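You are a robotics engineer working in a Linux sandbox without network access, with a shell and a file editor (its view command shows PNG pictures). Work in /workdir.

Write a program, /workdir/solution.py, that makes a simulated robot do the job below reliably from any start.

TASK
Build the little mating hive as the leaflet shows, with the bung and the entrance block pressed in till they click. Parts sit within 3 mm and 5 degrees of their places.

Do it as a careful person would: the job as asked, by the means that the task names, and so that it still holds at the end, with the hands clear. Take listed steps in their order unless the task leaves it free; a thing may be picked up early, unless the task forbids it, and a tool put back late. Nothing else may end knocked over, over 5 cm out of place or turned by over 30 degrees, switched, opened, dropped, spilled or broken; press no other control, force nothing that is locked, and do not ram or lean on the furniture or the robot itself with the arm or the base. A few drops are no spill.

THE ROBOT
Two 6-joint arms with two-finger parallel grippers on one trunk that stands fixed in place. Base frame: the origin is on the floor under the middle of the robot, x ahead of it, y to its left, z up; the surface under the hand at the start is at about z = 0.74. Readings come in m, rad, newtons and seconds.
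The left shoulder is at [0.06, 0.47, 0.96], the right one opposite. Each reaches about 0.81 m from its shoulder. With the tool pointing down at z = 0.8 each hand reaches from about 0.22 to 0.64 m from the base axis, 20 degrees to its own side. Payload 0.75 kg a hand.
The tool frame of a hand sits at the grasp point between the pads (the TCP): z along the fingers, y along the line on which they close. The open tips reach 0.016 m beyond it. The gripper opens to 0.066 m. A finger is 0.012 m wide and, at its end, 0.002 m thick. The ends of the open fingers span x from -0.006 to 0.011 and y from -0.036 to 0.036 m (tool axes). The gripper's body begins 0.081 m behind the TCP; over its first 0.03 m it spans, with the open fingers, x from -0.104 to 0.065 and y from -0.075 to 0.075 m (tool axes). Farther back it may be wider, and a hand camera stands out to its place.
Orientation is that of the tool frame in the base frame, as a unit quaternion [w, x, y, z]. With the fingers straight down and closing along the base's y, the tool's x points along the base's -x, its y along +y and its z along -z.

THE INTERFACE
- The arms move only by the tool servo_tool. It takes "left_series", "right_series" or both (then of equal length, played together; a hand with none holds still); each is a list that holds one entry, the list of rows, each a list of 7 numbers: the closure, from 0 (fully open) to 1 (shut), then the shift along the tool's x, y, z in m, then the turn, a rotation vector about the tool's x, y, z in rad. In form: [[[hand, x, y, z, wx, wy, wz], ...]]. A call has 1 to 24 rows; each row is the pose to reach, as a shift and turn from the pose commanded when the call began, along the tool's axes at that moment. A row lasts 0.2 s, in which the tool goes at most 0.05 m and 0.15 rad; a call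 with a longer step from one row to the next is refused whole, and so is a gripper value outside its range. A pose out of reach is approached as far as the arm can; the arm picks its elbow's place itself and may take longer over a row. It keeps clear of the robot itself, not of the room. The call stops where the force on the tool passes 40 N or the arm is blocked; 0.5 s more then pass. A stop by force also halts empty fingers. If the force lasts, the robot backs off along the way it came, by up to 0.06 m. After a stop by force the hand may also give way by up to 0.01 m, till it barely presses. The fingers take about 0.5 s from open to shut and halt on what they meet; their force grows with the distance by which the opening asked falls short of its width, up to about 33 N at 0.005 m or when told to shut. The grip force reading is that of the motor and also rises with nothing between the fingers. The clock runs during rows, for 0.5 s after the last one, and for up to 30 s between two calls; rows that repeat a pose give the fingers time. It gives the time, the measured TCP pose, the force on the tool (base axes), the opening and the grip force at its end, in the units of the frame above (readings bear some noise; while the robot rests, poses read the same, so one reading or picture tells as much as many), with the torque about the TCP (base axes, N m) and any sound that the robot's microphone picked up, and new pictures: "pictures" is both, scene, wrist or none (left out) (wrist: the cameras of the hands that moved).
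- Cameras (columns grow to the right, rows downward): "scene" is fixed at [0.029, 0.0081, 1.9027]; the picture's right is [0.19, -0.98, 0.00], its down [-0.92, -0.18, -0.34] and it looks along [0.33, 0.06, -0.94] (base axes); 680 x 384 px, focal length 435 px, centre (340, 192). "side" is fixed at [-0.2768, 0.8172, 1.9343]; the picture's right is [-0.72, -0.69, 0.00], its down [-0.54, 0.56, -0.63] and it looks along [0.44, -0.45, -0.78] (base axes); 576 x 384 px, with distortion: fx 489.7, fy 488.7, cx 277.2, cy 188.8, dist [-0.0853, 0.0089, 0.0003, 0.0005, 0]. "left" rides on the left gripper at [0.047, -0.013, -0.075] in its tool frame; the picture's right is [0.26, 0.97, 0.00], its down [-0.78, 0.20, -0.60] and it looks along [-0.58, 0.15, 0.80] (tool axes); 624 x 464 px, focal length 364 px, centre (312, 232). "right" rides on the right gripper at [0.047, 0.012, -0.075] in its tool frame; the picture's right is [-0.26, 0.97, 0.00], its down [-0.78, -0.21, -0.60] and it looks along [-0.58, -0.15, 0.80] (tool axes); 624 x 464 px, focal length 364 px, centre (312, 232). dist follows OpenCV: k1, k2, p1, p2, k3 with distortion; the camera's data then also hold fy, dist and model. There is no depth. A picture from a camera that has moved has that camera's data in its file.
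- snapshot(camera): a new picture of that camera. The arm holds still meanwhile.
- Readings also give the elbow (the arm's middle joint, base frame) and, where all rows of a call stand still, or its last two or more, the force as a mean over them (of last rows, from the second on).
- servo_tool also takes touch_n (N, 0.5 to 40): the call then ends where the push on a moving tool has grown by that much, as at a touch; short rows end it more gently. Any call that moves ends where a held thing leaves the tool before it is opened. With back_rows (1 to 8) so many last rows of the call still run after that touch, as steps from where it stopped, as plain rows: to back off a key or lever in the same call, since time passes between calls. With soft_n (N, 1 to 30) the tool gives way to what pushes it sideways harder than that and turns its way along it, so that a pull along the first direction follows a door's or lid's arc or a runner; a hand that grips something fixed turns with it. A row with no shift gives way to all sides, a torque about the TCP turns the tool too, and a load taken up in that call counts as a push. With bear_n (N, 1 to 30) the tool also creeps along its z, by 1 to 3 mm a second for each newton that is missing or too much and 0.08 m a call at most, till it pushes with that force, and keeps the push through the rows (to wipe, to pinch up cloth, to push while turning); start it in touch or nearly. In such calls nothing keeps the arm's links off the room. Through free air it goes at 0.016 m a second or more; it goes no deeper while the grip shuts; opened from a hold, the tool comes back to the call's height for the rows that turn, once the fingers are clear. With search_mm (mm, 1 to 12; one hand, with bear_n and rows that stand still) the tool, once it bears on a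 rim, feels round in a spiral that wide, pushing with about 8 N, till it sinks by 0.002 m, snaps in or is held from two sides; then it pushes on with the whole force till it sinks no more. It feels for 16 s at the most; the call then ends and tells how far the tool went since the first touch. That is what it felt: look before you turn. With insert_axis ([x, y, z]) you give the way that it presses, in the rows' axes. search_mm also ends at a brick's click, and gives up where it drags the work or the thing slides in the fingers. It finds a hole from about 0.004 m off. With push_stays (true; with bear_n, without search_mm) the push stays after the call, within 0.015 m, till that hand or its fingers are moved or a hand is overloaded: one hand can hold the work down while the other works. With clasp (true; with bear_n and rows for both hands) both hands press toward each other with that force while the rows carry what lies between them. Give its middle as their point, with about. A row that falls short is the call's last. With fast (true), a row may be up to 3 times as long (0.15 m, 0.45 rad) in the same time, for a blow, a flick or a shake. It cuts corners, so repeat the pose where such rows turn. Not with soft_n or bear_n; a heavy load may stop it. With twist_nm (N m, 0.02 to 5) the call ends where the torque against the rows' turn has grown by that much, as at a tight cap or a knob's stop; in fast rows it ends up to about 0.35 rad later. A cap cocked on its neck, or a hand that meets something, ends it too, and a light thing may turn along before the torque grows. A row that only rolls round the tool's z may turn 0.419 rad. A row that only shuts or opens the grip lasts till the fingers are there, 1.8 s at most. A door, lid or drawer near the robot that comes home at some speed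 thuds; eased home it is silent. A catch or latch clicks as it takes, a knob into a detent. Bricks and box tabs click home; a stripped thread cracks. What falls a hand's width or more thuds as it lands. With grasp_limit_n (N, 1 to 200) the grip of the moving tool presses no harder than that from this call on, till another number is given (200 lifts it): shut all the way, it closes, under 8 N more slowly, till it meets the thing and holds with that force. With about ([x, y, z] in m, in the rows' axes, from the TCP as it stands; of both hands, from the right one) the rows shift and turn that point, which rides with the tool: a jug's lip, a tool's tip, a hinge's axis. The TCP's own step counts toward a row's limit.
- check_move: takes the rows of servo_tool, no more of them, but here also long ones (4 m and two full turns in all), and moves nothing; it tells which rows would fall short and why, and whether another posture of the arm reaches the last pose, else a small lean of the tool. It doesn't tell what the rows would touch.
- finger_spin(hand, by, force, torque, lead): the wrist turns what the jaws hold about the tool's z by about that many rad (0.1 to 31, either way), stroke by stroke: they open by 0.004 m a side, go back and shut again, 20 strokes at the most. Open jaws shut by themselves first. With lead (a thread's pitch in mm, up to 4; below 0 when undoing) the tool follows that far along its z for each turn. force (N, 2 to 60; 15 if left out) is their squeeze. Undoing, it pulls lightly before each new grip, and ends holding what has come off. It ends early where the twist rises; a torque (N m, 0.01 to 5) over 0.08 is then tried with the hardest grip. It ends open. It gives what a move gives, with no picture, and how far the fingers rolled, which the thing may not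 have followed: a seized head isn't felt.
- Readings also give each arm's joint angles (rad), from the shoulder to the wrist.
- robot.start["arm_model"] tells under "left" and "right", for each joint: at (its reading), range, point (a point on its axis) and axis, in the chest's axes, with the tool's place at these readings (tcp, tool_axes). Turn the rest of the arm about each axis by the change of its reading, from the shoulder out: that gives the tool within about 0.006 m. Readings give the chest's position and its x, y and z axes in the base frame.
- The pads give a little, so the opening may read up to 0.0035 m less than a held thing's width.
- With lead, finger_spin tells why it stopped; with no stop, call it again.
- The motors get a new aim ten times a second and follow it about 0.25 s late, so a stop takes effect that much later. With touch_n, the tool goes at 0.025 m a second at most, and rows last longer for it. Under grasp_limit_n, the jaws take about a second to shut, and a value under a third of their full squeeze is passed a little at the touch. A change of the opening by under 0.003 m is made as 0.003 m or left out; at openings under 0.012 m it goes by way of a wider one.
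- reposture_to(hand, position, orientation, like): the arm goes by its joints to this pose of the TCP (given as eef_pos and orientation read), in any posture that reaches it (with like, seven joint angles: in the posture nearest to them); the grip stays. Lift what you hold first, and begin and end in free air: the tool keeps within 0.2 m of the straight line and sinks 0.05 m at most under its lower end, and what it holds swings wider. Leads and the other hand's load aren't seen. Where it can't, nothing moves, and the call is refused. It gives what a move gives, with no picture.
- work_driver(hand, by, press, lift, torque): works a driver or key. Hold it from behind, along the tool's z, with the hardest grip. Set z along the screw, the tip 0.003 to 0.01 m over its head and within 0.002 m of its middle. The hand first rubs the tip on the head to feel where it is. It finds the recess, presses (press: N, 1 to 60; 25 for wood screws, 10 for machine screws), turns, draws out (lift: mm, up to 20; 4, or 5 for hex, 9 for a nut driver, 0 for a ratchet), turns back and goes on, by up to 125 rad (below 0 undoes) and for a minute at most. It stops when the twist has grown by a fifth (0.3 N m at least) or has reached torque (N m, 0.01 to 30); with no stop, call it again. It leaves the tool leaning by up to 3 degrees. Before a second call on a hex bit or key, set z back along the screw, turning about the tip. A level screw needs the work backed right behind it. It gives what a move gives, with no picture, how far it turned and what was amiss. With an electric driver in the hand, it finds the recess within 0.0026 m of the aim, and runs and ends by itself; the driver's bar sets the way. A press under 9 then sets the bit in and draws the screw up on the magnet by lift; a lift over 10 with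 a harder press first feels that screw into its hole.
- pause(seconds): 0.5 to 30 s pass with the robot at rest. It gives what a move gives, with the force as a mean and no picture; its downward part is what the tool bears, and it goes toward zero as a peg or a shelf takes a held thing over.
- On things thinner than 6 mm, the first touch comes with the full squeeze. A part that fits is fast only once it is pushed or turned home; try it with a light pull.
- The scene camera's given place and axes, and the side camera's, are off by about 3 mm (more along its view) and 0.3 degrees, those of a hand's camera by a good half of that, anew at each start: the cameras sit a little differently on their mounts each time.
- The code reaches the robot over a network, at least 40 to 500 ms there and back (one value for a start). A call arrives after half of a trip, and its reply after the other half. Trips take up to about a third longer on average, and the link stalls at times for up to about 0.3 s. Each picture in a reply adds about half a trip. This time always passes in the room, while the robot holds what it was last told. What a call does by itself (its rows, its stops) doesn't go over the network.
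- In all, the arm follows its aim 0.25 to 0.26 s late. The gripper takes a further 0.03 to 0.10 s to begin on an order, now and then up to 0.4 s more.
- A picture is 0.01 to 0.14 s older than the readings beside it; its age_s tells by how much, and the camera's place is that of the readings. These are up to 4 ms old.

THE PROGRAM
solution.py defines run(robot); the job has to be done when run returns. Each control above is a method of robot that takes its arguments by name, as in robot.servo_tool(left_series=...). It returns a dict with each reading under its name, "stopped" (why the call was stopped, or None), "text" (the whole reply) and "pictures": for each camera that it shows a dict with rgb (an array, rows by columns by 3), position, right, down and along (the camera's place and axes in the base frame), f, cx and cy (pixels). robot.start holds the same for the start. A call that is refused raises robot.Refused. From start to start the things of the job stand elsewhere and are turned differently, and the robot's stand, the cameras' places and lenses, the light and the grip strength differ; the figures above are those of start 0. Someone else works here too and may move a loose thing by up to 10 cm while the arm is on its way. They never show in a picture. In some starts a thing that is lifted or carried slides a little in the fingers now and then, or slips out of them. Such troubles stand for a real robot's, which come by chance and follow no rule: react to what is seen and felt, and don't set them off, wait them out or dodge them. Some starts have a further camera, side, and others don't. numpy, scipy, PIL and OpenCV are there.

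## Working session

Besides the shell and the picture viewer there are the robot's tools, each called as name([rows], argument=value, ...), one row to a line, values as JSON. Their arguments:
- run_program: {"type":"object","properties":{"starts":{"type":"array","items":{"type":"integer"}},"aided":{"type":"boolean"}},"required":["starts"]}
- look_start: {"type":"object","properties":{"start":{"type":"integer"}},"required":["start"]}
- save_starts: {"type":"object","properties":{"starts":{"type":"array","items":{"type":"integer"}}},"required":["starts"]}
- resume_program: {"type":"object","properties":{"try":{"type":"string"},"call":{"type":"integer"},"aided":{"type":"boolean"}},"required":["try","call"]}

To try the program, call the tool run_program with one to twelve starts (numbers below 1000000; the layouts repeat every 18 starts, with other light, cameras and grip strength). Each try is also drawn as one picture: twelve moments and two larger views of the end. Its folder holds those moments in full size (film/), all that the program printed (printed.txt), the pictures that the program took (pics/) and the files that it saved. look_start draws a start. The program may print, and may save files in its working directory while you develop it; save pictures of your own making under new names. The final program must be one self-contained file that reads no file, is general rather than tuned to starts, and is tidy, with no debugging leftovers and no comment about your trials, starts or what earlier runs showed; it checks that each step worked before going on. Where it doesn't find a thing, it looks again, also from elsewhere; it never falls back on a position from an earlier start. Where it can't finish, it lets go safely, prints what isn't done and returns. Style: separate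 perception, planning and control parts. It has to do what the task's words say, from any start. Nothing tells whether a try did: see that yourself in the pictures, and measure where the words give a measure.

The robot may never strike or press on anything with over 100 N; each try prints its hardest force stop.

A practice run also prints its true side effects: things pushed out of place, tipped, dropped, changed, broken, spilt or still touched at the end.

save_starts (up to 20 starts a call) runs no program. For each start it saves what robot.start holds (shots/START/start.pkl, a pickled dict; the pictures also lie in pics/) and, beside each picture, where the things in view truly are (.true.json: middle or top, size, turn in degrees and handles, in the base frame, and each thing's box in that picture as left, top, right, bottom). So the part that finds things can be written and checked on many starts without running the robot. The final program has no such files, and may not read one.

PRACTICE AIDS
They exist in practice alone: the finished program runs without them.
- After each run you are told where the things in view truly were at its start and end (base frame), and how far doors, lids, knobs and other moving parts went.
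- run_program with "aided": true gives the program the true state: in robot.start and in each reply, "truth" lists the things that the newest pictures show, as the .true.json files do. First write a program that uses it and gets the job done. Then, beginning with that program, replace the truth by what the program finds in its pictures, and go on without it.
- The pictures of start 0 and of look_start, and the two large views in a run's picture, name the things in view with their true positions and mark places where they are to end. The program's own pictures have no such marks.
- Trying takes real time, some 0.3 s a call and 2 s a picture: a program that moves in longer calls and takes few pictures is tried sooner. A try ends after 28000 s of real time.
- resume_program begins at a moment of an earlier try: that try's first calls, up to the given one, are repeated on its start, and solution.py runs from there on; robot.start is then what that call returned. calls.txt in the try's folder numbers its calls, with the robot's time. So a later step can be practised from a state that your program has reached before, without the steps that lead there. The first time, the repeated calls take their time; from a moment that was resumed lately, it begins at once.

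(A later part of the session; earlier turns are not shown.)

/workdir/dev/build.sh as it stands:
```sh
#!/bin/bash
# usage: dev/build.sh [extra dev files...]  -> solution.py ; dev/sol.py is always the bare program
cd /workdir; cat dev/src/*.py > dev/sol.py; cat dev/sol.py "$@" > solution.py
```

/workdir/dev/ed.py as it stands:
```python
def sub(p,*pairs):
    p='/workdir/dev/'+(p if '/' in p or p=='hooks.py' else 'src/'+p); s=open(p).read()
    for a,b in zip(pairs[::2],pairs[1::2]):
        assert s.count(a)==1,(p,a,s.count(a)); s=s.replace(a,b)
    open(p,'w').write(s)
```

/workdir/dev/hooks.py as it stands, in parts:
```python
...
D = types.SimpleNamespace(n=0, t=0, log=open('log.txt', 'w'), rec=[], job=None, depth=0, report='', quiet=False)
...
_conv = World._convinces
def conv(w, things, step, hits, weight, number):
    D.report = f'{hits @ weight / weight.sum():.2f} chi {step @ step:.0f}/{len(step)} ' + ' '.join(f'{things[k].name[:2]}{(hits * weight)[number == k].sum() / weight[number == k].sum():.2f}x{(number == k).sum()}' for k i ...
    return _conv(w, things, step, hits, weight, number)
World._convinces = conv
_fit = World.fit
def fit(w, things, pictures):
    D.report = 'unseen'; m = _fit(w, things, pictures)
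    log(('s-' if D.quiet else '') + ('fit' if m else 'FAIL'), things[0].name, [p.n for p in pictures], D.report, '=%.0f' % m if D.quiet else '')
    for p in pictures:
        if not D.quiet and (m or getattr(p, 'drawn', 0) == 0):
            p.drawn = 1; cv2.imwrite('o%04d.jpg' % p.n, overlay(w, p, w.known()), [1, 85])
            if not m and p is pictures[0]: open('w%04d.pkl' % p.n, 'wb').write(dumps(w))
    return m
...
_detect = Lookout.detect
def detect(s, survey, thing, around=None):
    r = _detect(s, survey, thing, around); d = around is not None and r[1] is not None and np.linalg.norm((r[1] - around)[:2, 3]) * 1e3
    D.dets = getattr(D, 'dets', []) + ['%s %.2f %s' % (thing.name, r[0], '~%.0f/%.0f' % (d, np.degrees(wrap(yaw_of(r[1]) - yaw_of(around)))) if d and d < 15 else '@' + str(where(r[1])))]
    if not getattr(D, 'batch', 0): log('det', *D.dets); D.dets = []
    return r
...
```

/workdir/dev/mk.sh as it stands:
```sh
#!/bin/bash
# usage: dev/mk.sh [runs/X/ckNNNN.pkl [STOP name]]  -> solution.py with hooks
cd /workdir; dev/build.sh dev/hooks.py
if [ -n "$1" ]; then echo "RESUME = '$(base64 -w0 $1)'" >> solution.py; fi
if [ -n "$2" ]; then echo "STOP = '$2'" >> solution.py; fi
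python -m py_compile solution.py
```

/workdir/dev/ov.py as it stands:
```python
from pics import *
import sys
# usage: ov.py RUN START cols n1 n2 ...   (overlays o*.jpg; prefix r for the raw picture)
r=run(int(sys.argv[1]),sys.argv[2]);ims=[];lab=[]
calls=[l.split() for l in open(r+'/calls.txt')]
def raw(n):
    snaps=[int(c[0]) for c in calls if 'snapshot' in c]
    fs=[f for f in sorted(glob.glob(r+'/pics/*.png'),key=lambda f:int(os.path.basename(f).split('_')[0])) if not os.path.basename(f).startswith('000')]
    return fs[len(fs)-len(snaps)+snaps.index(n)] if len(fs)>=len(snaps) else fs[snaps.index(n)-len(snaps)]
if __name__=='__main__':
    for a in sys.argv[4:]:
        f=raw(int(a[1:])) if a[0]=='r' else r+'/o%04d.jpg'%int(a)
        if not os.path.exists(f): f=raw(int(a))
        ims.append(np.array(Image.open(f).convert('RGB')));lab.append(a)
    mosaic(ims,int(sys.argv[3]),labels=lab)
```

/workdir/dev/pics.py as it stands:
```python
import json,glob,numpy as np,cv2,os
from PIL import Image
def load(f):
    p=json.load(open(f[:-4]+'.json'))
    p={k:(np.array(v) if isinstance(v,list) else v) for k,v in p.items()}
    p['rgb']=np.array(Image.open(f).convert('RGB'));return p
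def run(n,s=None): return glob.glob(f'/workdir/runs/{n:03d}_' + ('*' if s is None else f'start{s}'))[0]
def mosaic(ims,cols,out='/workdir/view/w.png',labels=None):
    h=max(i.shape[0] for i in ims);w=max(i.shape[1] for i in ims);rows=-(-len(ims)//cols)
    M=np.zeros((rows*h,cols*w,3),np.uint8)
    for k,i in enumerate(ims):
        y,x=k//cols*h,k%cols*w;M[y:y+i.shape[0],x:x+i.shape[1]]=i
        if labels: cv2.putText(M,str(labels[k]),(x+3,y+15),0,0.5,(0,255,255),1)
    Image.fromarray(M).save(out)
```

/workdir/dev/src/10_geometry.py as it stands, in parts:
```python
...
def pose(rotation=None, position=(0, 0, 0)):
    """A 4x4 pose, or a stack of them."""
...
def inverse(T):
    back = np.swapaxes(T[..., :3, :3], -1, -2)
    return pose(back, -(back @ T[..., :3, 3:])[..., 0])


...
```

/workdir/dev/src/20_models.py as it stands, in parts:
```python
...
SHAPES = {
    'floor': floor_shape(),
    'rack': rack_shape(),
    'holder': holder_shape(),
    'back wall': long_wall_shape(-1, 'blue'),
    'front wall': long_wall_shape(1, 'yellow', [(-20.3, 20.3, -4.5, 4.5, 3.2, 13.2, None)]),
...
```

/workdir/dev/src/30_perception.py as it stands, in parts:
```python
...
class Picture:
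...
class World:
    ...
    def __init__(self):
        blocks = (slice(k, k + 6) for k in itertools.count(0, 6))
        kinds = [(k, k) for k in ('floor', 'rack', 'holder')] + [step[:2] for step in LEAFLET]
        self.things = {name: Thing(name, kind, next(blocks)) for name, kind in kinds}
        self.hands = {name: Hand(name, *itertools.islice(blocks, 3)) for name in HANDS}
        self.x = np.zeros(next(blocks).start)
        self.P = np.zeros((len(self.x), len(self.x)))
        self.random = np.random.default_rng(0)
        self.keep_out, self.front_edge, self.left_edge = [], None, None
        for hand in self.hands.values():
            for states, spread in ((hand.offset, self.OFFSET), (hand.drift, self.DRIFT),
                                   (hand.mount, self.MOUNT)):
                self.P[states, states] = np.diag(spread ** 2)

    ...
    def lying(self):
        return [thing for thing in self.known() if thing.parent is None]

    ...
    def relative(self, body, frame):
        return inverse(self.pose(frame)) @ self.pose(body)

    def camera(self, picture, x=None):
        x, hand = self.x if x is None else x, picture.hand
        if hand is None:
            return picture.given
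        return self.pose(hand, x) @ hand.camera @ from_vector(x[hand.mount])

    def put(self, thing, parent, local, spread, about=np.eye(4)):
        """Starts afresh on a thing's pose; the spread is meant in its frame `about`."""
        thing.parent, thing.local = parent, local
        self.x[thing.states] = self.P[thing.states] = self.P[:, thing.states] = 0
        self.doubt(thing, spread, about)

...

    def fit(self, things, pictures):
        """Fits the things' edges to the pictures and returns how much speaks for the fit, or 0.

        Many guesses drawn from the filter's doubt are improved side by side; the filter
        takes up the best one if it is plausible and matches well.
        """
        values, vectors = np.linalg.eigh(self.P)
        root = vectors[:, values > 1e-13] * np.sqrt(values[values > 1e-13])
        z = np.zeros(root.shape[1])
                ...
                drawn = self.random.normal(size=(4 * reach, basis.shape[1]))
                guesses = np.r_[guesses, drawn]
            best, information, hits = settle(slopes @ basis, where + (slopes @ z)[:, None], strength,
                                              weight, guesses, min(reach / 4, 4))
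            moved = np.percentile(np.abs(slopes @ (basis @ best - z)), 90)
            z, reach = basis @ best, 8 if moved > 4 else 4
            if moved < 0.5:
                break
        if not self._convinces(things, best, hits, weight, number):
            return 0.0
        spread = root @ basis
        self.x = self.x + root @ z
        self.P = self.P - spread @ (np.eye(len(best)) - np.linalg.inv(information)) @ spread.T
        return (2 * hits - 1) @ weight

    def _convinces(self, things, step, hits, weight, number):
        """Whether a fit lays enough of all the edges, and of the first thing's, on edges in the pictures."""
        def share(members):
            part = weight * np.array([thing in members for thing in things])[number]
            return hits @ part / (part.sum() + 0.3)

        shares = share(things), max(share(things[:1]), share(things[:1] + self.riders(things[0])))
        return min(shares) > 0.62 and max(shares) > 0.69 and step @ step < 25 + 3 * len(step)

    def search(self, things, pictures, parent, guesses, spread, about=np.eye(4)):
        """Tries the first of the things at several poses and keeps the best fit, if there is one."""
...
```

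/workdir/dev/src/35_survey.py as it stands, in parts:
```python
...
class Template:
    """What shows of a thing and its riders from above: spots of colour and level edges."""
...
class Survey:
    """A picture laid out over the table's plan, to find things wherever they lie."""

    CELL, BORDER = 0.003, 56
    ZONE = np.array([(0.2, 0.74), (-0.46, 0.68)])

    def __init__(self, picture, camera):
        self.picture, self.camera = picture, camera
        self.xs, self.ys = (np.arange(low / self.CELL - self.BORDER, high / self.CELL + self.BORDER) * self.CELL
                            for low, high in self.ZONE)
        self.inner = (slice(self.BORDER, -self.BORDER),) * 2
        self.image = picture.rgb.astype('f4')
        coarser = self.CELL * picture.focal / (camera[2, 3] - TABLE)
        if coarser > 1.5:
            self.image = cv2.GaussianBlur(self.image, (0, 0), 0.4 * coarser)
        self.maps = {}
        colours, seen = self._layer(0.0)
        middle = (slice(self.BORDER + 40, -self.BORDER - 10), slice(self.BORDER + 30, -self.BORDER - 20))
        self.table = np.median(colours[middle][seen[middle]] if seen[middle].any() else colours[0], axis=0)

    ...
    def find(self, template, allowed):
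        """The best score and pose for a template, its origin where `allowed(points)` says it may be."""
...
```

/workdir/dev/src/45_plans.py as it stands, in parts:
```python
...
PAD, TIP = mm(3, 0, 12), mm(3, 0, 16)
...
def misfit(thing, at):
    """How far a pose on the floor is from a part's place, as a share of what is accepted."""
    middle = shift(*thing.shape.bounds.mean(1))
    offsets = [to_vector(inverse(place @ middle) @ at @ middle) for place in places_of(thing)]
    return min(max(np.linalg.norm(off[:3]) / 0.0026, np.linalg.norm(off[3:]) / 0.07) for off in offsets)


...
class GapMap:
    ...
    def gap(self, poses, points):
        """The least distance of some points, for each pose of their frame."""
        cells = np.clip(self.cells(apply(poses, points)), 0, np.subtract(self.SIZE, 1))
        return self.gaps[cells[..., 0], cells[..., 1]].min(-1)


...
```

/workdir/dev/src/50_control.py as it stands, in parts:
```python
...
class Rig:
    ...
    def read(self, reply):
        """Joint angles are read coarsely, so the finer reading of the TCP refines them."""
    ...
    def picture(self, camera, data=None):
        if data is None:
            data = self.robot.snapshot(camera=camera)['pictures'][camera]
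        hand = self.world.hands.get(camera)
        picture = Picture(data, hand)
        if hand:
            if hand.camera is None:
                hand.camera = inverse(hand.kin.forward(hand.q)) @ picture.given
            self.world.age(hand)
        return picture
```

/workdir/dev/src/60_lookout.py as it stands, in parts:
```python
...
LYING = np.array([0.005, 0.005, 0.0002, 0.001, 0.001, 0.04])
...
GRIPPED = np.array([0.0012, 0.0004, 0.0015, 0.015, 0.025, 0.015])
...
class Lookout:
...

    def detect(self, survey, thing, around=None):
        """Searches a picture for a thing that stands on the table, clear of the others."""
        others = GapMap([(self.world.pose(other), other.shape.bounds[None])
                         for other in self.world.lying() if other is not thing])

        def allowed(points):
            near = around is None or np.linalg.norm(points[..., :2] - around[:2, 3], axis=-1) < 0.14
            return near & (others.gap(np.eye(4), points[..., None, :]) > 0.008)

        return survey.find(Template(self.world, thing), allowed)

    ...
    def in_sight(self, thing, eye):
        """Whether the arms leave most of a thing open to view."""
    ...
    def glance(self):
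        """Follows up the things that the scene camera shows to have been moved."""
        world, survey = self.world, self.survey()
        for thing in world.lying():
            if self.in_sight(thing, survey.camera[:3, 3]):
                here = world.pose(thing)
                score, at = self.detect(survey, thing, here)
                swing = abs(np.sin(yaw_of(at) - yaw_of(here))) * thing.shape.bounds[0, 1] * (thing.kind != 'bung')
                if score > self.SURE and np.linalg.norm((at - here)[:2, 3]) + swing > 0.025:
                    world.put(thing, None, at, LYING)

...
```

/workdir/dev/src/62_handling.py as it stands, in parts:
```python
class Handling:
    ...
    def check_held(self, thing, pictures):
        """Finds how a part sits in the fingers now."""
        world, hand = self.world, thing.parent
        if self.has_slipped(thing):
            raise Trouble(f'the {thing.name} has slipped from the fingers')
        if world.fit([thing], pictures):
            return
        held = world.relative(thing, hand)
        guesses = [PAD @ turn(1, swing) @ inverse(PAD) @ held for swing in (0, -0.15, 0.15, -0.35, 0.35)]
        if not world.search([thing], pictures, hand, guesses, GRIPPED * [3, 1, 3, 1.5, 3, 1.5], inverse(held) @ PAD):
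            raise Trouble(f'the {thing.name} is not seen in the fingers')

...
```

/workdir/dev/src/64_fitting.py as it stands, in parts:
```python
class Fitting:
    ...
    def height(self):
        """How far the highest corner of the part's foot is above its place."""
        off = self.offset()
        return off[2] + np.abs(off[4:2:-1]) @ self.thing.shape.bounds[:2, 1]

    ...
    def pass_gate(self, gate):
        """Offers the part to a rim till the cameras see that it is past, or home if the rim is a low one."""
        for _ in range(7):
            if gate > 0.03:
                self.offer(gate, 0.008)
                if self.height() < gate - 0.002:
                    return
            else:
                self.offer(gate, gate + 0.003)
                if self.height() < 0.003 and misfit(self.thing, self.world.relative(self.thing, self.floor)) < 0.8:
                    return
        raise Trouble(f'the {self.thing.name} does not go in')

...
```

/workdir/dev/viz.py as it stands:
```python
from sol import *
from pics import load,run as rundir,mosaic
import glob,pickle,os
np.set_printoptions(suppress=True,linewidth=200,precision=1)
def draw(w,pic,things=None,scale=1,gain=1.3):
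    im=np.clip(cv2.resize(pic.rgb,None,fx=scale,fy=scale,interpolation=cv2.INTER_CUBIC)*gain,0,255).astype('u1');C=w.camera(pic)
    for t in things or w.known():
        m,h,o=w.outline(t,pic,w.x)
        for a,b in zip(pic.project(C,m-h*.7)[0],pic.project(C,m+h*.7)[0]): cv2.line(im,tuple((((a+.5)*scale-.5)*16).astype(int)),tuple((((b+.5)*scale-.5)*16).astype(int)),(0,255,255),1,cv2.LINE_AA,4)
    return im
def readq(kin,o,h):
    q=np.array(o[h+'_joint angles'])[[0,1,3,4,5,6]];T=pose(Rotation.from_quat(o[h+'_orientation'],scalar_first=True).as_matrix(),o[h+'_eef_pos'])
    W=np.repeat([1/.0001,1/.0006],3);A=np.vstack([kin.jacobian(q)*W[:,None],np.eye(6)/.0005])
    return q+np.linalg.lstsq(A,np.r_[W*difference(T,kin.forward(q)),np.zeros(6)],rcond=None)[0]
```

```bash
cd /workdir/dev; cat > lib.py <<'E'
from viz import *
import sys,zlib,io
def loads(f):
    u = pickle.Unpickler(io.BytesIO(zlib.decompress(open(f,'rb').read()))); u.persistent_load = lambda k: None if k in('robot','plan') else SHAPES[k]; return u.load()
def rawpic(r,n):
    calls=[l.split() for l in open(r+'/calls.txt')]
    snaps=[int(c[0]) for c in calls if 'snapshot' in c]
    fs=[f for f in sorted(glob.glob(r+'/pics/*.png'),key=lambda f:int(os.path.basename(f).split('_')[0])) if not os.path.basename(f).startswith('000')]
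    return fs[len(fs)-len(snaps)+snaps.index(n)] if len(fs)>=len(snaps) else fs[snaps.index(n)-len(snaps)]
E
cat > t_gl.py <<'E'
from lib import *
for s in (0,4):
  r=rundir(23,s)
  for f in sorted(glob.glob(r+'/ck*.pkl'))[1:]:
    n,job,tag=loads(f); w=job.world
    try: p=rawpic(r,n+1)
    except Exception: continue
    if 'scene' not in p: continue
    sv=Survey(Picture(load(p)),Picture(load(p)).given)
    out=[]
    for t in w.lying():
        here=w.pose(t)
        a=sv.find(Template(w,t),lambda P:np.linalg.norm(P[...,:2]-here[:2,3],axis=-1)<0.02)
        b=job.lookout.detect(sv,t,here)
        out.append('%s%s %.2f/%.2f%s'%(t.name[:4],'' if job.lookout.in_sight(t,sv.camera[:3,3]) else '*',a[0],b[0],'' if b[1] is None or np.linalg.norm((b[1]-here)[:2,3])<.02 else '!'))
    print(s,n,' '.join(out))
E
python t_gl.py
```

```text
0 62 floo* 0.47/0.47 rack* 0.55/0.55 hold 0.57/0.57 bloc* 0.44/0.44 feed 0.67/0.67 crow* 0.34/0.37! bung* 0.76/0.76 roof 0.83/0.83
0 98 floo* 0.35/0.35 rack* 0.44/0.44 hold* 0.31/0.31 bloc* 0.67/0.67 feed 0.69/0.69 crow* 0.11/0.28! bung* 0.15/0.29! roof* 0.76/0.76
0 133 floo 0.47/0.47 rack* 0.23/0.26! hold* 0.24/0.24! bloc 0.65/0.65 feed 0.68/0.68 crow* 0.13/0.31! bung* 0.10/0.06! roof 0.79/0.79
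0 168 floo* 0.32/0.32 rack 0.52/0.52 hold* 0.41/0.41 bloc* 0.61/0.61 feed* 0.49/0.49 crow* 0.40/0.40 bung* 0.28/0.28 roof 0.84/0.84
0 228 floo* 0.35/0.35 rack* 0.30/0.32! hold* 0.27/0.31! bloc 0.65/0.65 feed* 0.56/0.56 crow* 0.19/0.29! bung* 0.09/0.28! roof 0.81/0.81
0 283 floo 0.50/0.50 rack* 0.46/0.46 hold* 0.41/0.41 feed 0.68/0.68 crow* 0.17/0.35! bung* 0.04/0.41! roof 0.82/0.82
0 333 floo* 0.32/0.32 rack* 0.68/0.68 hold 0.57/0.57 crow* 0.40/0.41! bung* 0.15/0.32! roof* 0.33/0.33
0 395 floo* 0.31/0.31 rack* 0.39/0.34! hold* 0.19/0.18! crow* 0.20/0.23! bung* 0.52/0.52 roof* 0.75/0.75
0 458 floo* 0.45/0.45 rack* 0.18/0.26! hold* 0.30/0.31! crow* 0.24/0.30! bung* 0.05/0.32! roof* 0.79/0.79
0 521 floo* 0.41/0.41 rack* 0.24/0.32! hold* 0.29/0.31! crow* 0.25/0.29! bung* 0.06/0.22! roof* 0.79/0.79
0 578 floo* 0.40/0.40 rack* 0.31/0.34! hold* 0.26/0.36! crow* 0.20/0.30! bung* 0.19/0.23! roof* 0.81/0.81
0 636 floo* 0.35/0.35 rack* 0.62/0.62 hold 0.42/0.48! crow* 0.20/0.35! bung* 0.12/0.47! roof* 0.30/0.41!
0 673 floo* 0.33/0.33 rack* 0.43/0.43 hold 0.42/0.45! bung* 0.06/0.21! roof* 0.77/0.77
0 728 floo* 0.22/0.22 rack* 0.54/0.54 hold* 0.24/0.40! roof 0.83/0.83
4 107 floo* 0.26/0.26 rack 0.56/0.56 hold 0.67/0.67 bloc 0.68/0.68 feed -inf/0.46! crow 0.60/0.60 bung -inf/0.23! roof 0.82/0.82
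4 158 floo* 0.44/0.44 rack 0.54/0.54 hold* 0.32/0.32 bloc 0.62/0.62 feed -inf/0.47! crow 0.58/0.58 bung -inf/0.20! roof* 0.70/0.70
4 203 floo* 0.38/0.38 rack 0.55/0.55 hold* 0.31/0.31 bloc 0.60/0.60 feed -inf/0.46! crow* 0.54/0.54 bung -inf/0.16! roof* 0.69/0.69
4 238 floo* 0.45/0.45 rack 0.52/0.52 hold* 0.67/0.67 bloc 0.65/0.65 feed -inf/0.45! crow 0.59/0.59 bung -inf/0.20! roof 0.82/0.82
4 291 floo* 0.37/0.37 rack 0.60/0.60 hold* 0.65/0.65 bloc 0.65/0.65 feed -inf/0.45! crow 0.59/0.59 bung -inf/0.16! roof 0.82/0.82
4 333 floo 0.53/0.53 rack 0.53/0.53 hold* 0.40/0.40 feed -inf/0.44! crow* 0.23/0.41! bung -inf/0.11! roof 0.81/0.81
4 386 floo* 0.28/0.28 rack 0.62/0.62 hold* 0.50/0.50 crow 0.59/0.59 bung -inf/0.14! roof 0.82/0.82
4 448 floo* 0.44/0.44 rack 0.60/0.60 hold* 0.38/0.38 crow 0.58/0.58 bung -inf/0.13! roof* 0.64/0.64
4 509 floo* 0.37/0.37 rack 0.55/0.55 hold* 0.47/0.47 crow 0.55/0.55 bung -inf/0.09! roof* 0.64/0.64!
4 572 floo* 0.35/0.35 rack 0.61/0.61 hold* 0.42/0.42 crow 0.59/0.59 bung -inf/0.12! roof* 0.74/0.74
4 635 floo* 0.33/0.33 rack 0.63/0.63 hold* 0.54/0.54 crow 0.59/0.59 bung -inf/0.13! roof* 0.64/0.64
4 700 floo* 0.39/0.39 rack 0.63/0.63 hold* 0.53/0.53 crow 0.59/0.59 bung -inf/0.15! roof* 0.54/0.54
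4 737 floo* 0.27/0.27 rack 0.62/0.62 hold* 0.37/0.39! bung -inf/0.14! roof* 0.77/0.77
4 778 floo* 0.28/0.28 rack 0.63/0.63 hold* 0.36/0.37! roof 0.82/0.82
4 786 floo* 0.27/0.27 rack 0.62/0.62 hold* 0.57/0.57 roof* 0.72/0.72
```

```bash
cd /workdir/dev; python - <<'E'
from ed import sub
sub('35_survey.py',"(-0.46, 0.68)","(-0.46, 0.76)",
    "slice(self.BORDER + 30, -self.BORDER - 20))","slice(self.BORDER + 30, -self.BORDER - 50))")
sub('30_perception.py',"self.keep_out, self.front_edge, self.left_edge = [], None, None","self.keep_out, self.front_edge, self.left_edge = [], 0.2, 0.68",
    "def fit(self, things, pictures):","def fit(self, things, pictures, needed=0.69):",
    "if not self._convinces(things, best, hits, weight, number):","if not self._convinces(things, best, hits, weight, number, needed):",
    "def _convinces(self, things, step, hits, weight, number):","def _convinces(self, things, step, hits, weight, number, needed):",
    "return min(shares) > 0.62 and max(shares) > 0.69 and","return min(shares) > needed - 0.07 and max(shares) > needed and")
sub('60_lookout.py',"def detect(self, survey, thing, around=None):","def detect(self, survey, thing, around=None, within=0.14):",
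    "around[:2, 3], axis=-1) < 0.14\n            return near & (","around[:2, 3], axis=-1) < within\n            return near & (points[..., 1] < self.world.left_edge) & (",
    """                if score > self.SURE and np.linalg.norm((at - here)[:2, 3]) + swing > 0.025:
                    world.put(thing, None, at, LYING)""",
    """                away = np.linalg.norm((at - here)[:2, 3])
                if score > self.SURE and away + swing > 0.025:
                    if away < 0.025 or score > self.detect(survey, thing, here, 0.02)[0] + 0.12:
                        world.put(thing, None, at, LYING)""")
sub('62_handling.py',"""        if not world.search([thing], pictures, hand, guesses, GRIPPED * [3, 1, 3, 1.5, 3, 1.5], inverse(held) @ PAD):
""","""        if not (world.search([thing], pictures, hand, guesses, GRIPPED * [3, 1, 3, 1.5, 3, 1.5], inverse(held) @ PAD)
                or world.fit([thing], pictures, 0.6)):
""")
sub('64_fitting.py',"""        for _ in range(7):
            if gate""","""        for accepted in np.linspace(0.5, 0.85, 7):
            if gate""",
"""                if self.height() < 0.003 and misfit(self.thing, self.world.relative(self.thing, self.floor)) < 0.8:""",
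"""                at = self.world.relative(self.thing, self.floor)
                if self.height() < 0.003 and misfit(self.thing, at) < accepted:""")
sub('hooks.py',"def conv(w, things, step, hits, weight, number):","def conv(w, things, step, hits, weight, number, needed):","_conv(w, things, step, hits, weight, number)\n","_conv(w, things, step, hits, weight, number, needed)\n",
 "def fit(w, things, pictures):\n    D.report = 'unseen'; m = _fit(w, things, pictures)","def fit(w, things, pictures, *a):\n    D.report = 'unseen'; m = _fit(w, things, pictures, *a)",
 "def detect(s, survey, thing, around=None):\n    r = _detect(s, survey, thing, around);","def detect(s, survey, thing, around=None, *a):\n    r = _detect(s, survey, thing, around, *a);")
E
grep -n "left_edge\|front_edge" src/*.py; grep -h -E "offset|DONE" ../runs/023_start0/log.txt | grep -B1 DONE | cut -c1-150 | head -50
```

```text
src/30_perception.py:92:        self.keep_out, self.front_edge, self.left_edge = [], 0.2, 0.68
src/45_plans.py:230:        outside = np.maximum(world.front_edge + 0.005 - apply(floors, base)[..., 0].min(-1), 0)
src/45_plans.py:298:    keep = np.isfinite(cost) & (xs.min(0) > world.front_edge + 0.015) & (ys.max(0) < world.left_edge - 0.02)
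src/60_lookout.py:37:            return near & (points[..., 1] < self.world.left_edge) & (others.gap(np.eye(4), points[..., None, :]) > 0.008)
src/60_lookout.py:57:        world.front_edge, world.left_edge = survey.table_edges(points[:, 0].min(), points[:, 1].max())
92 164s    offset [  0.3   0.5 117.1   3.9  -4.5   1.1]
98 172s  DONE back wall [ 0.6 -0.3  0.2] misfit 0.29 hive 400 204 -163
--
127 214s    offset [ -0.2  -0.3 114.6  -5.2  -1.5  -0.6]
133 223s  DONE left wall [ 0.  -0.6 -0.2] misfit 0.22 hive 399 204 -163
--
162 262s    offset [ -0.4  -0.3 115.7   4.7   2.9   1.5]
168 270s  DONE right wall [-0.  -0.5 -0.1] misfit 0.20 hive 399 204 -163
--
222 324s    offset [ -0.5  -0.2 116.5   2.8   4.   -0.6]
228 332s  DONE front wall [ 0.  -0.3  0.1] misfit 0.12 hive 401 205 -163
--
263 380s    offset [ -0.7 -14.4   6.   13.    2.4  -9.5]
283 402s  DONE block [ 0.2 -0.5 -0.3] misfit 0.23 hive 405 201 -163
--
328 462s    offset [-0.4  2.1  0.7  7.7  9.5 -3.4]
333 467s  DONE feeder [-0.9  0.7  0.2] misfit 0.39 hive 404 201 -163
--
390 550s    offset [-0.5 -0.8 -0.4 -1.9  6.   3.3]
395 555s  DONE excluder [0.4 0.  0. ] misfit 0.18 hive 404 201 -163 feeder [78.1  1.2 15.7]
--
453 640s    offset [  1.6  -0.7  -0.    2.7 -10.2  -1.6]
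458 644s  DONE frame 1 [-0.9  0.5 -0.1] misfit 0.49 hive 405 201 -163
--
516 727s    offset [ 0.2  0.2 -0.2  4.7 -6.6  0.8]
521 731s  DONE frame 2 [-0.   0.1 -0.3] misfit 0.22 hive 405 201 -163
--
573 809s    offset [0.6 0.  0.1 0.9 0.6 4.8]
578 814s  DONE frame 3 [-0.5 -0.9  0. ] misfit 0.41 hive 405 201 -163
--
631 886s    offset [-0.3  1.   0.2  9.3  3.1 -0.9]
636 890s  DONE frame 4 [-0.3  0.6 -0.1] misfit 0.30 hive 405 201 -163 feeder [78.1  1.  15.7]
--
668 941s    offset [-0.5  0.2  1.  -0.2  0.   0.5]
673 945s  DONE crown [-0.  -0.2  0.7] misfit 0.29 hive 405 201 -163
--
715 1005s    offset [-0.2  0.4  4.4  9.9  2.5  3.5]
728 1020s  DONE bung [-0.  -1.   0.7] misfit 0.47 hive 405 201 -163
--
776 1095s    offset [-0.2 -0.2 -0.8 -1.5  1.3 -4.2]
781 1099s  DONE roof [ 0.   0.3 -0.3] misfit 0.19 hive 405 202 -162
```

```bash
cd /workdir/dev; python - <<'E'
from ed import sub
sub('64_fitting.py',"for accepted in np.linspace(0.5, 0.85, 7):","for accepted in np.linspace(0.45 if self.thing.kind == 'feeder' else 0.8, 0.85, 7):")
sub('60_lookout.py',"""            return near & (points[..., 1] < self.world.left_edge) & (others.gap(np.eye(4), points[..., None, :]) > 0.008)
""","""            free = others.gap(np.eye(4), points[..., None, :]) > 0.008
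            return near & free & (points[..., 1] < self.world.left_edge)
""")
E
./mk.sh; python t_gl.py | grep '^4' | head -4
```

```text
4 107 floo* 0.26/0.26 rack 0.56/0.56 hold 0.67/0.67 bloc 0.68/0.68 feed 0.63/0.63 crow 0.60/0.60 bung 0.86/0.86 roof 0.82/0.82
4 158 floo* 0.44/0.44 rack 0.54/0.54 hold* 0.32/0.32 bloc 0.62/0.62 feed 0.63/0.63 crow 0.57/0.57 bung 0.84/0.84 roof* 0.70/0.70
4 203 floo* 0.38/0.38 rack 0.55/0.55 hold* 0.31/0.31 bloc 0.60/0.60 feed 0.63/0.63 crow* 0.54/0.54 bung 0.79/0.79 roof* 0.68/0.68
4 238 floo* 0.45/0.45 rack 0.52/0.52 hold* 0.66/0.66 bloc 0.65/0.65 feed 0.63/0.63 crow 0.59/0.59 bung 0.86/0.86 roof 0.82/0.82
```

run_program(starts=[31,23,25,26,27,33])

```text
start 31: the program ran to its end; ended at 740 s after 488 calls; force stops 5, the hardest at 40 N; side effects: none; picture: runs/024_start31/film.png
truly, at the start (base frame, m): hive floor middle [0.584, 0.067, 0.81], turned -11.0 degrees; blue back wall middle [0.672, 0.333, 0.798], turned -100.0 degrees; white end wall middle [0.577, 0.418, 0.798], turned -100.0 degrees; white end wall middle [0.554, 0.284, 0.798], turned -100.0 degrees; yellow front wall middle [0.624, 0.341, 0.798], turned -100.0 degrees; green feeder middle [0.529, -0.126, 0.788], turned 68.0 degrees; white queen excluder middle [0.41, -0.429, 0.801], turned -84.0 degrees; small comb frame middle [0.39, -0.242, 0.805], turned -84.0 degrees; small comb frame middle [0.395, -0.289, 0.805], turned -84.0 degrees; small comb frame middle [0.4, -0.336, 0.805], turned -84.0 degrees; small comb frame middle [0.405, -0.383, 0.805], turned -84.0 degrees; crown board middle [0.404, 0.319, 0.751], turned -86.0 degrees; red hive roof middle [0.667, -0.36, 0.763], turned 82.0 degrees; red entrance block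 middle [0.369, 0.077, 0.748], turned -81.0 degrees; feed hole bung middle [0.409, -0.117, 0.751], turned 103.0 degrees; comb holder middle [0.4, -0.336, 0.788], turned -84.0 degrees
truly, at the end (base frame, m): hive floor middle [0.427, 0.16, 0.81], turned -178.0 degrees; blue back wall middle [0.522, 0.601, 0.79], turned 180.0 degrees; white end wall middle [0.606, 0.418, 0.798], turned -105.0 degrees; white end wall middle [0.574, 0.286, 0.798], turned -105.0 degrees; yellow front wall middle [0.65, 0.335, 0.798], turned -105.0 degrees; green feeder middle [0.562, 0.543, 0.788], turned 91.0 degrees; white queen excluder middle [0.41, -0.429, 0.801], turned -84.0 degrees; small comb frame middle [0.39, -0.242, 0.805], turned -84.0 degrees; small comb frame middle [0.395, -0.289, 0.805], turned -84.0 degrees; small comb frame middle [0.4, -0.336, 0.805], turned -84.0 degrees; small comb frame middle [0.405, -0.383, 0.805], turned -84.0 degrees; crown board middle [0.402, 0.422, 0.751], turned -89.0 degrees; red hive roof middle [0.667, -0.36, 0.763], turned 82.0 degrees; red entrance block middle [0.361, 0.601, 0.748], turned -180.0 degrees; feed hole bung middle [0.354, -0.029, 0.751], turned 155.0 degrees
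the back wall does not go in.
stopped in row 2 (left hand): the force on the tool passed its limit at 40 N (the readings are from after the stop); the commanded pose is now the measured one.
stopped in row 4 (left hand): the force on the tool passed its limit at 40 N (the readings are from after the stop); the commanded pose is now the measured one.
stopped in row 8 (left hand): the force on the tool passed its limit at 40 N (the readings are from after the stop); the commanded pose is now the measured one.
stopped in row 1 (left hand): the force on the tool passed its limit at 40 N (the readings are from after the stop); the commanded pose is now the measured one.
out of the left arm's reach.
Stopping: it has been tried often enough.
Not done: back wall, left wall, right wall, front wall, block, feeder, excluder, frame 1, frame 2, frame 3, frame 4, crown, bung, roof.

start 23: the program ran to its end; ended at 1111 s after 512 calls; force stops 0; side effects: none; picture: runs/024_start23/film.png
truly, at the start (base frame, m): hive floor middle [0.56, 0.027, 0.81], turned -105.0 degrees; blue back wall middle [0.691, 0.353, 0.798], turned -95.0 degrees; white end wall middle [0.59, 0.431, 0.798], turned -95.0 degrees; white end wall middle [0.577, 0.296, 0.798], turned -95.0 degrees; yellow front wall middle [0.644, 0.358, 0.798], turned -95.0 degrees; green feeder middle [0.353, -0.067, 0.788], turned -70.0 degrees; white queen excluder middle [0.4, -0.416, 0.801], turned -88.0 degrees; small comb frame middle [0.395, -0.228, 0.805], turned -88.0 degrees; small comb frame middle [0.396, -0.275, 0.805], turned -88.0 degrees; small comb frame middle [0.397, -0.322, 0.805], turned -88.0 degrees; small comb frame middle [0.399, -0.369, 0.805], turned -88.0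 degrees; crown board middle [0.414, 0.328, 0.751], turned 74.0 degrees; red hive roof middle [0.648, -0.336, 0.763], turned -4.0 degrees; red entrance block middle [0.368, 0.121, 0.748], turned -66.0 degrees; feed hole bung middle [0.323, 0.006, 0.751], turned 77.0 degrees; comb holder middle [0.397, -0.322, 0.788], turned -88.0 degrees
truly, at the end (base frame, m): hive floor middle [0.408, 0.183, 0.81], turned -156.0 degrees; blue back wall middle [0.437, 0.119, 0.806], turned -156.0 degrees; white end wall middle [0.51, 0.214, 0.806], turned 114.0 degrees; white end wall middle [0.317, 0.126, 0.806], turned -66.0 degrees; yellow front wall middle [0.602, 0.359, 0.77], turned -94.0 degrees; green feeder middle [0.353, -0.067, 0.788], turned -70.0 degrees; white queen excluder middle [0.4, -0.416, 0.801], turned -88.0 degrees; small comb frame middle [0.395, -0.228, 0.805], turned -88.0 degrees; small comb frame middle [0.396, -0.275, 0.805], turned -88.0 degrees; small comb frame middle [0.397, -0.322, 0.805], turned -88.0 degrees; small comb frame middle [0.399, -0.369, 0.805], turned -88.0 degrees; crown board middle [0.418, 0.442, 0.751], turned 91.0 degrees; red hive roof middle [0.648, -0.336, 0.763], turned -4.0 degrees; red entrance block middle [0.299, 0.401, 0.748], turned 91.0 degrees; feed hole bung middle [0.323, 0.006, 0.751], turned 77.0 degrees
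stopped in row 5 (left hand): the held thing left the tool; the commanded pose is now the measured one.
the front wall cannot be found.
the front wall cannot be found.
the front wall cannot be found.
the front wall cannot be found.
the front wall cannot be found.
Stopping: it has been tried often enough.
Not done: front wall, block, feeder, excluder, frame 1, frame 2, frame 3, frame 4, crown, bung, roof.

start 25: the program ran to its end; ended at 708 s after 435 calls; force stops 2, the hardest at 48 N; side effects: nuc end is still touched; picture: runs/024_start25/film.png
truly, at the start (base frame, m): hive floor middle [0.525, 0.044, 0.81], turned -118.0 degrees; blue back wall middle [0.697, 0.345, 0.798], turned -98.0 degrees; white end wall middle [0.6, 0.428, 0.798], turned -98.0 degrees; white end wall middle [0.581, 0.293, 0.798], turned -98.0 degrees; yellow front wall middle [0.65, 0.352, 0.798], turned -98.0 degrees; green feeder middle [0.299, -0.026, 0.788], turned -3.0 degrees; white queen excluder middle [0.346, -0.368, 0.801], turned -93.0 degrees; small comb frame middle [0.354, -0.18, 0.805], turned -93.0 degrees; small comb frame middle [0.352, -0.227, 0.805], turned -93.0 degrees; small comb frame middle [0.35, -0.274, 0.805], turned -93.0 degrees; small comb frame middle [0.348, -0.321, 0.805], turned -93.0 degrees; crown board middle [0.416, 0.425, 0.751], turned -98.0 degrees; red hive roof middle [0.575, -0.274, 0.763], turned -85.0 degrees; red entrance block middle [0.451, 0.257, 0.748], turned -58.0 degrees; feed hole bung middle [0.31, 0.059, 0.751], turned -109.0 degrees; comb holder middle [0.35, -0.274, 0.788], turned -93.0 degrees
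truly, at the end (base frame, m): hive floor middle [0.406, 0.165, 0.81], turned -169.0 degrees; blue back wall middle [0.424, 0.079, 0.806], turned -169.0 degrees; white end wall middle [0.171, 0.609, 1.046], turned -128.0 degrees; white end wall middle [0.616, 0.292, 0.798], turned -103.0 degrees; yellow front wall middle [0.69, 0.344, 0.798], turned -103.0 degrees; green feeder middle [0.299, -0.026, 0.788], turned -3.0 degrees; white queen excluder middle [0.346, -0.368, 0.801], turned -93.0 degrees; small comb frame middle [0.354, -0.18, 0.805], turned -93.0 degrees; small comb frame middle [0.352, -0.227, 0.805], turned -93.0 degrees; small comb frame middle [0.35, -0.274, 0.805], turned -93.0 degrees; small comb frame middle [0.348, -0.321, 0.805], turned -93.0 degrees; crown board middle [0.416, 0.425, 0.751], turned -98.0 degrees; red hive roof middle [0.575, -0.274, 0.763], turned -85.0 degrees; red entrance block middle [0.562, 0.555, 0.748], turned -119.0 degrees; feed hole bung middle [0.301, 0.536, 0.751], turned -147.0 degrees
the hive is not seen.
the hive is not seen.
the hive is not seen.
the hive is not seen.
stopped in row 8 (left hand): the force on the tool passed its limit at 40 N (the readings are from after the stop); the commanded pose is now the measured one.
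the left wall is not seen in the fingers.
the left wall does not go in.
the hive is not seen.
stopped in row 16 (left hand): the force on the tool passed its limit at 48 N (the readings are from after the stop); the commanded pose is now the measured one.
the hive is not seen.
the hive is not seen.
Stopping: it has been tried often enough.
Not done: left wall, right wall, front wall, block, feeder, excluder, frame 1, frame 2, frame 3, frame 4, crown, bung, roof.

start 26: the program ran to its end; ended at 952 s after 611 calls; force stops 0; side effects: none; picture: runs/024_start26/film.png
truly, at the start (base frame, m): hive floor middle [0.548, 0.042, 0.81], turned 20.0 degrees; blue back wall middle [0.689, 0.447, 0.798], turned -100.0 degrees; white end wall middle [0.595, 0.533, 0.798], turned -100.0 degrees; white end wall middle [0.57, 0.399, 0.798], turned -100.0 degrees; yellow front wall middle [0.642, 0.455, 0.798], turned -100.0 degrees; green feeder middle [0.308, 0.012, 0.788], turned 180.0 degrees; white queen excluder middle [0.349, -0.338, 0.801], turned -89.0 degrees; small comb frame middle [0.345, -0.15, 0.805], turned -89.0 degrees; small comb frame middle [0.346, -0.197, 0.805], turned -89.0 degrees; small comb frame middle [0.347, -0.244, 0.805], turned -89.0 degrees; small comb frame middle [0.348, -0.291, 0.805], turned -89.0 degrees; crown board middle [0.386, 0.405, 0.751], turned -97.0 degrees; red hive roof middle [0.538, -0.27, 0.763], turned 76.0 degrees; red entrance block middle [0.452, 0.231, 0.748], turned -60.0 degrees; feed hole bung middle [0.532, 0.246, 0.751], turned -107.0 degrees; comb holder middle [0.347, -0.244, 0.788], turned -89.0 degrees
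truly, at the end (base frame, m): hive floor middle [0.395, 0.14, 0.81], turned -175.0 degrees; blue back wall middle [0.4, 0.07, 0.806], turned -175.0 degrees; white end wall middle [0.328, 0.699, 0.79], turned 150.0 degrees; white end wall middle [0.572, 0.399, 0.798], turned -102.0 degrees; yellow front wall middle [0.645, 0.453, 0.798], turned -102.0 degrees; green feeder middle [0.324, 0.579, 0.788], turned 119.0 degrees; white queen excluder middle [0.349, -0.338, 0.801], turned -89.0 degrees; small comb frame middle [0.345, -0.15, 0.805], turned -89.0 degrees; small comb frame middle [0.346, -0.197, 0.805], turned -89.0 degrees; small comb frame middle [0.347, -0.244, 0.805], turned -89.0 degrees; small comb frame middle [0.348, -0.291, 0.805], turned -89.0 degrees; crown board middle [0.386, 0.405, 0.751], turned -97.0 degrees; red hive roof middle [0.538, -0.27, 0.763], turned 76.0 degrees; red entrance block middle [0.47, 0.564, 0.748], turned 150.0 degrees; feed hole bung middle [0.49, 0.339, 0.751], turned 171.0 degrees
the floor is not under the hand.
the hive is not seen.
the hive is not seen.
the back wall does not go in.
the left wall is not seen in the fingers.
the left wall does not go in.
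the left wall is not seen in the fingers.
the left wall is not seen in the fingers.
the left wall is not seen in the fingers.
the left wall does not go in.
Stopping: it has been tried often enough.
Not done: left wall, right wall, front wall, block, feeder, excluder, frame 1, frame 2, frame 3, frame 4, crown, bung, roof.

start 27: the program ran to its end; ended at 1180 s after 832 calls; force stops 0; side effects: none; picture: runs/024_start27/film.png
truly, at the start (base frame, m): hive floor middle [0.581, 0.036, 0.81], turned -159.0 degrees; blue back wall middle [0.621, 0.327, 0.798], turned -88.0 degrees; white end wall middle [0.511, 0.392, 0.798], turned -88.0 degrees; white end wall middle [0.516, 0.256, 0.798], turned -88.0 degrees; yellow front wall middle [0.574, 0.326, 0.798], turned -88.0 degrees; green feeder middle [0.357, 0.025, 0.788], turned 5.0 degrees; white queen excluder middle [0.358, -0.438, 0.801], turned -88.0 degrees; small comb frame middle [0.35, -0.25, 0.805], turned -88.0 degrees; small comb frame middle [0.352, -0.297, 0.805], turned -88.0 degrees; small comb frame middle [0.354, -0.344, 0.805], turned -88.0 degrees; small comb frame middle [0.356, -0.391, 0.805], turned -88.0 degrees; crown board middle [0.392, 0.39, 0.751], turned 100.0 degrees; red hive roof middle [0.592, -0.291, 0.763], turned 48.0 degrees; red entrance block middle [0.444, 0.215, 0.748], turned -93.0 degrees; feed hole bung middle [0.386, 0.131, 0.751], turned -163.0 degrees; comb holder middle [0.354, -0.344, 0.788], turned -88.0 degrees
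truly, at the end (base frame, m): hive floor middle [0.375, 0.122, 0.81], turned -179.0 degrees; blue back wall middle [0.376, 0.051, 0.806], turned -179.0 degrees; white end wall middle [0.482, 0.109, 0.806], turned -89.0 degrees; white end wall middle [0.269, 0.106, 0.806], turned -89.0 degrees; yellow front wall middle [0.374, 0.162, 0.806], turned -179.0 degrees; green feeder middle [0.296, 0.107, 0.804], turned 1.0 degrees; white queen excluder middle [0.328, 0.105, 0.805], turned -179.0 degrees; small comb frame middle [0.354, 0.107, 0.809], turned 1.0 degrees; small comb frame middle [0.387, 0.106, 0.809], turned -180.0 degrees; small comb frame middle [0.42, 0.107, 0.809], turned -179.0 degrees; small comb frame middle [0.453, 0.108, 0.809], turned -179.0 degrees; crown board middle [0.374, 0.106, 0.867], turned -179.0 degrees; red hive roof middle [0.374, 0.108, 0.885], turned -179.0 degrees; red entrance block middle [0.374, 0.174, 0.764], turned -179.0 degrees; feed hole bung middle [0.296, 0.105, 0.868], turned -92.0 degrees; comb holder middle [0.354, -0.342, 0.788], turned -88.0 degrees
the hive is not seen.
the hive is not seen.
the roof is not under the hand.
the roof is not under the hand.
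The hive is built.

start 33: the program ran to its end; ended at 774 s after 618 calls; force stops 0; side effects: none; picture: runs/024_start33/film.png
truly, at the start (base frame, m): hive floor middle [0.513, 0.021, 0.81], turned -33.0 degrees; blue back wall middle [0.552, 0.325, 0.798], turned -102.0 degrees; white end wall middle [0.461, 0.414, 0.798], turned -102.0 degrees; white end wall middle [0.432, 0.281, 0.798], turned -102.0 degrees; yellow front wall middle [0.505, 0.335, 0.798], turned -102.0 degrees; green feeder middle [0.293, -0.132, 0.788], turned -19.0 degrees; white queen excluder middle [0.341, -0.443, 0.801], turned -77.0 degrees; small comb frame middle [0.297, -0.26, 0.805], turned -77.0 degrees; small comb frame middle [0.308, -0.306, 0.805], turned -77.0 degrees; small comb frame middle [0.319, -0.351, 0.805], turned -77.0 degrees; small comb frame middle [0.33, -0.397, 0.805], turned -77.0 degrees; crown board middle [0.315, 0.333, 0.751], turned -85.0 degrees; red hive roof middle [0.615, -0.307, 0.763], turned -82.0 degrees; red entrance block middle [0.293, 0.154, 0.748], turned -71.0 degrees; feed hole bung middle [0.283, 0.053, 0.751], turned 174.0 degrees; comb holder middle [0.319, -0.351, 0.788], turned -77.0 degrees
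truly, at the end (base frame, m): hive floor middle [0.357, 0.112, 0.81], turned -165.0 degrees; blue back wall middle [0.405, 0.571, 0.79], turned 149.0 degrees; white end wall middle [0.461, 0.414, 0.798], turned -102.0 degrees; white end wall middle [0.431, 0.282, 0.798], turned -102.0 degrees; yellow front wall middle [0.505, 0.335, 0.798], turned -102.0 degrees; green feeder middle [0.293, -0.132, 0.788], turned -19.0 degrees; white queen excluder middle [0.341, -0.443, 0.801], turned -77.0 degrees; small comb frame middle [0.297, -0.26, 0.805], turned -77.0 degrees; small comb frame middle [0.308, -0.306, 0.805], turned -77.0 degrees; small comb frame middle [0.319, -0.351, 0.805], turned -77.0 degrees; small comb frame middle [0.33, -0.397, 0.805], turned -77.0 degrees; crown board middle [0.315, 0.333, 0.751], turned -85.0 degrees; red hive roof middle [0.615, -0.307, 0.763], turned -82.0 degrees; red entrance block middle [0.386, 0.501, 0.748], turned 150.0 degrees; feed hole bung middle [0.304, 0.536, 0.751], turned -68.0 degrees; comb holder middle [0.319, -0.351, 0.788], turned -77.0 degrees
the hive is not seen.
the back wall does not go in.
the back wall does not go in.
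the back wall does not go in.
the back wall does not go in.
the back wall does not go in.
Stopping: it has been tried often enough.
Not done: back wall, left wall, right wall, front wall, block, feeder, excluder, frame 1, frame 2, frame 3, frame 4, crown, bung, roof.
```

```bash
cd /workdir; sed -n '/STATION/,$p' runs/024_start33/log.txt | cut -c1-170 | sed 's/  */ /g' | head -90
```

```text
111 215s STATION 359 102 -165 1.4
111 215s CHECKPOINT back wall
111 215s build back wall
112 215s glance holder 0.63 ~3/0, feeder 0.57 ~0/-0, roof 0.81 ~0/0
112 215s sight back wall left
114 222s fit back wall [114] 0.93 chi 2/22 ba0.94x145 ra0.96x106 le0.96x19 fr0.87x97 
114 222s pick left back wall
116 226s fit back wall [116] 0.89 chi 13/14 ba0.90x150 ra0.90x87 fr0.82x31 
119 230s close err [ 1. -0.2 -2. -5.5 -2.7 4. ] lean 20 pad [ 4. -4. 77.] q [ 43 73 126 -36 125 -123] width 16.3
122 233s fit back wall [122] 0.83 chi 3/6 ba0.83x76 
122 233s held moved [ 0.4 -0.3 -1.6 -5.8 1.9 -5.7] w 16.3
127 245s FAIL floor [126, 127] 0.51 chi 13/10 fl0.51x289 
127 245s s-FAIL floor [126, 127] 0.65 chi 20/11 fl0.65x304 =0
127 245s det floor 0.28 ~6/-3
127 245s TROUBLE in build the hive is not seen
127 245s CHECKPOINT recover
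127 245s recover
130 250s CHECKPOINT back wall
130 250s build back wall
135 257s FAIL floor [134, 135] 0.55 chi 11/10 fl0.55x309 
135 257s s-fit floor [134, 135] 0.83 chi 15/11 fl0.83x348 =110
135 257s fit back wall [134, 135] 0.77 chi 4/9 ba0.77x113 
135 257s offset [ -9. 1.3 152.6 0.3 6.4 -19.4]
135 257s offer 0.124 0.008
138 260s fit floor [137, 138] 0.89 chi 2/9 fl0.89x297 
138 260s fit back wall [137, 138] 0.77 chi 4/10 ba0.77x125 
138 260s offset [ 0.1 -0.1 134.1 1.5 -4.2 7.1]
147 268s fit floor [146, 147] 0.87 chi 1/9 fl0.87x235 
147 268s FAIL back wall [146, 147] 0.56 chi 16/10 ba0.56x117 
147 268s s-fit back wall [146, 147] 0.72 chi 9/10 ba0.72x119 =20
147 268s s-fit back wall [146, 147] 0.73 chi 1/10 ba0.73x116 =20
147 268s s-FAIL back wall [146, 147] 0.51 chi 6/10 ba0.51x119 =0
147 268s s-FAIL back wall [146, 147] 0.59 chi 8/10 ba0.59x128 =0
147 268s s-FAIL back wall [146, 147] 0.38 chi 6/10 ba0.38x122 =0
147 268s held moved [ -0.9 0.2 1.4 9.3 -114.9 4.2] w 16.3
147 268s offset [ 6. -0.9 115. -5.5 -103. 2.2]
147 268s offer 0.124 0.008
150 272s fit floor [149, 150] 0.86 chi 3/10 fl0.86x302 
150 272s fit back wall [149, 150] 0.73 chi 13/9 ba0.73x117 
150 272s offset [ 0.6 -1.2 130.8 -6.1 -3.1 5. ]
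159 280s fit floor [158, 159] 0.84 chi 3/10 fl0.84x265 
159 280s FAIL back wall [158, 159] 0.69 chi 21/9 ba0.69x118 
159 280s s-fit back wall [158, 159] 0.70 chi 9/9 ba0.70x116 =19
159 280s s-FAIL back wall [158, 159] 0.69 chi 3/9 ba0.69x117 =0
159 280s s-FAIL back wall [158, 159] 0.51 chi 8/9 ba0.51x127 =0
159 280s s-FAIL back wall [158, 159] 0.54 chi 8/9 ba0.54x126 =0
159 280s s-FAIL back wall [158, 159] 0.43 chi 5/9 ba0.43x119 =0
159 280s held moved [ -0.2 -0. -0.1 2.5 -76.6 7.7] w 16.3
159 280s offset [ 1.2 -0.7 118.9 1. -62.3 -3.6]
159 280s offer 0.124 0.008
162 282s fit floor [161, 162] 0.83 chi 4/11 fl0.83x332 
162 282s fit back wall [161, 162] 0.74 chi 8/9 ba0.74x115 
162 282s offset [ 2.1 0.5 133.4 -0.4 -2.9 4. ]
171 290s fit floor [170, 171] 0.80 chi 7/11 fl0.80x294 
171 290s fit back wall [170, 171] 0.71 chi 9/9 ba0.71x115 
171 290s held moved [ -0.1 0. -0.1 0.1 -50.2 3.4] w 16.3
171 290s offset [ 2. 0. 120.6 1.8 -43.8 -1.6]
171 290s offer 0.124 0.008
174 293s fit floor [173, 174] 0.80 chi 4/11 fl0.80x369 
174 293s fit back wall [173, 174] 0.73 chi 4/9 ba0.73x116 
174 293s offset [ -1.4 0.4 133.3 -1.1 0.3 6. ]
183 301s fit floor [182, 183] 0.80 chi 2/11 fl0.80x319 
183 301s fit back wall [182, 183] 0.74 chi 21/9 ba0.74x117 
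183 301s held moved [ -0.2 0. 0.3 1.5 -72.6 -2. ] w 16.3
183 301s offset [ 1.5 -0.6 118.3 9.6 -67.9 9.7]
183 301s offer 0.124 0.008
186 303s fit floor [185, 186] 0.82 chi 3/11 fl0.82x396 
186 303s fit back wall [185, 186] 0.71 chi 7/9 ba0.71x115 
186 303s offset [ 0.1 -1.2 133. 1.5 -3.9 6.5]
195 311s fit floor [194, 195] 0.78 chi 1/11 fl0.78x362 
195 311s fit back wall [194, 195] 0.76 chi 12/9 ba0.76x117 
195 311s held moved [ -0.1 0. -0. 0.1 -50.8 3.7] w 16.3
195 311s offset [ -0.1 0.4 121.1 1.7 -39.4 -8.2]
195 311s offer 0.124 0.008
198 313s fit floor [197, 198] 0.83 chi 0/10 fl0.83x395 
198 313s fit back wall [197, 198] 0.74 chi 1/9 ba0.74x116 
198 313s offset [ -1.1 -0.5 132.6 -7.4 -3.7 2.1]
207 321s fit floor [206, 207] 0.80 chi 1/11 fl0.80x354 
207 321s fit back wall [206, 207] 0.74 chi 12/9 ba0.74x116 
207 321s held moved [ -0.2 0. 0.4 0.9 -44.3 2.2] w 16.3
207 321s offset [ 1.5 0.9 120.9 5.3 -38.4 -2.9]
207 321s offer 0.124 0.008
210 323s fit floor [209, 210] 0.82 chi 2/10 fl0.82x396 
210 323s fit back wall [209, 210] 0.76 chi 3/9 ba0.76x115 
210 323s offset [ 2.1 -0.2 132.5 2.1 -5. -0.7]
218 330s fit floor [217, 218] 0.81 chi 0/11 fl0.81x344 
218 330s fit back wall [217, 218] 0.73 chi 11/9 ba0.73x119 
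218 330s held moved [ -0.1 0. -0. -0.4 -45. -1. ] w 16.3
218 330s offset [ 0.7 1. 120.2 2.7 -42.1 0.5]
218 330s TROUBLE in build the back wall does not go in
```

```bash
cd /workdir/dev; python ov.py 24 33 2 173 174 182 183
```

```text
(no output)
```

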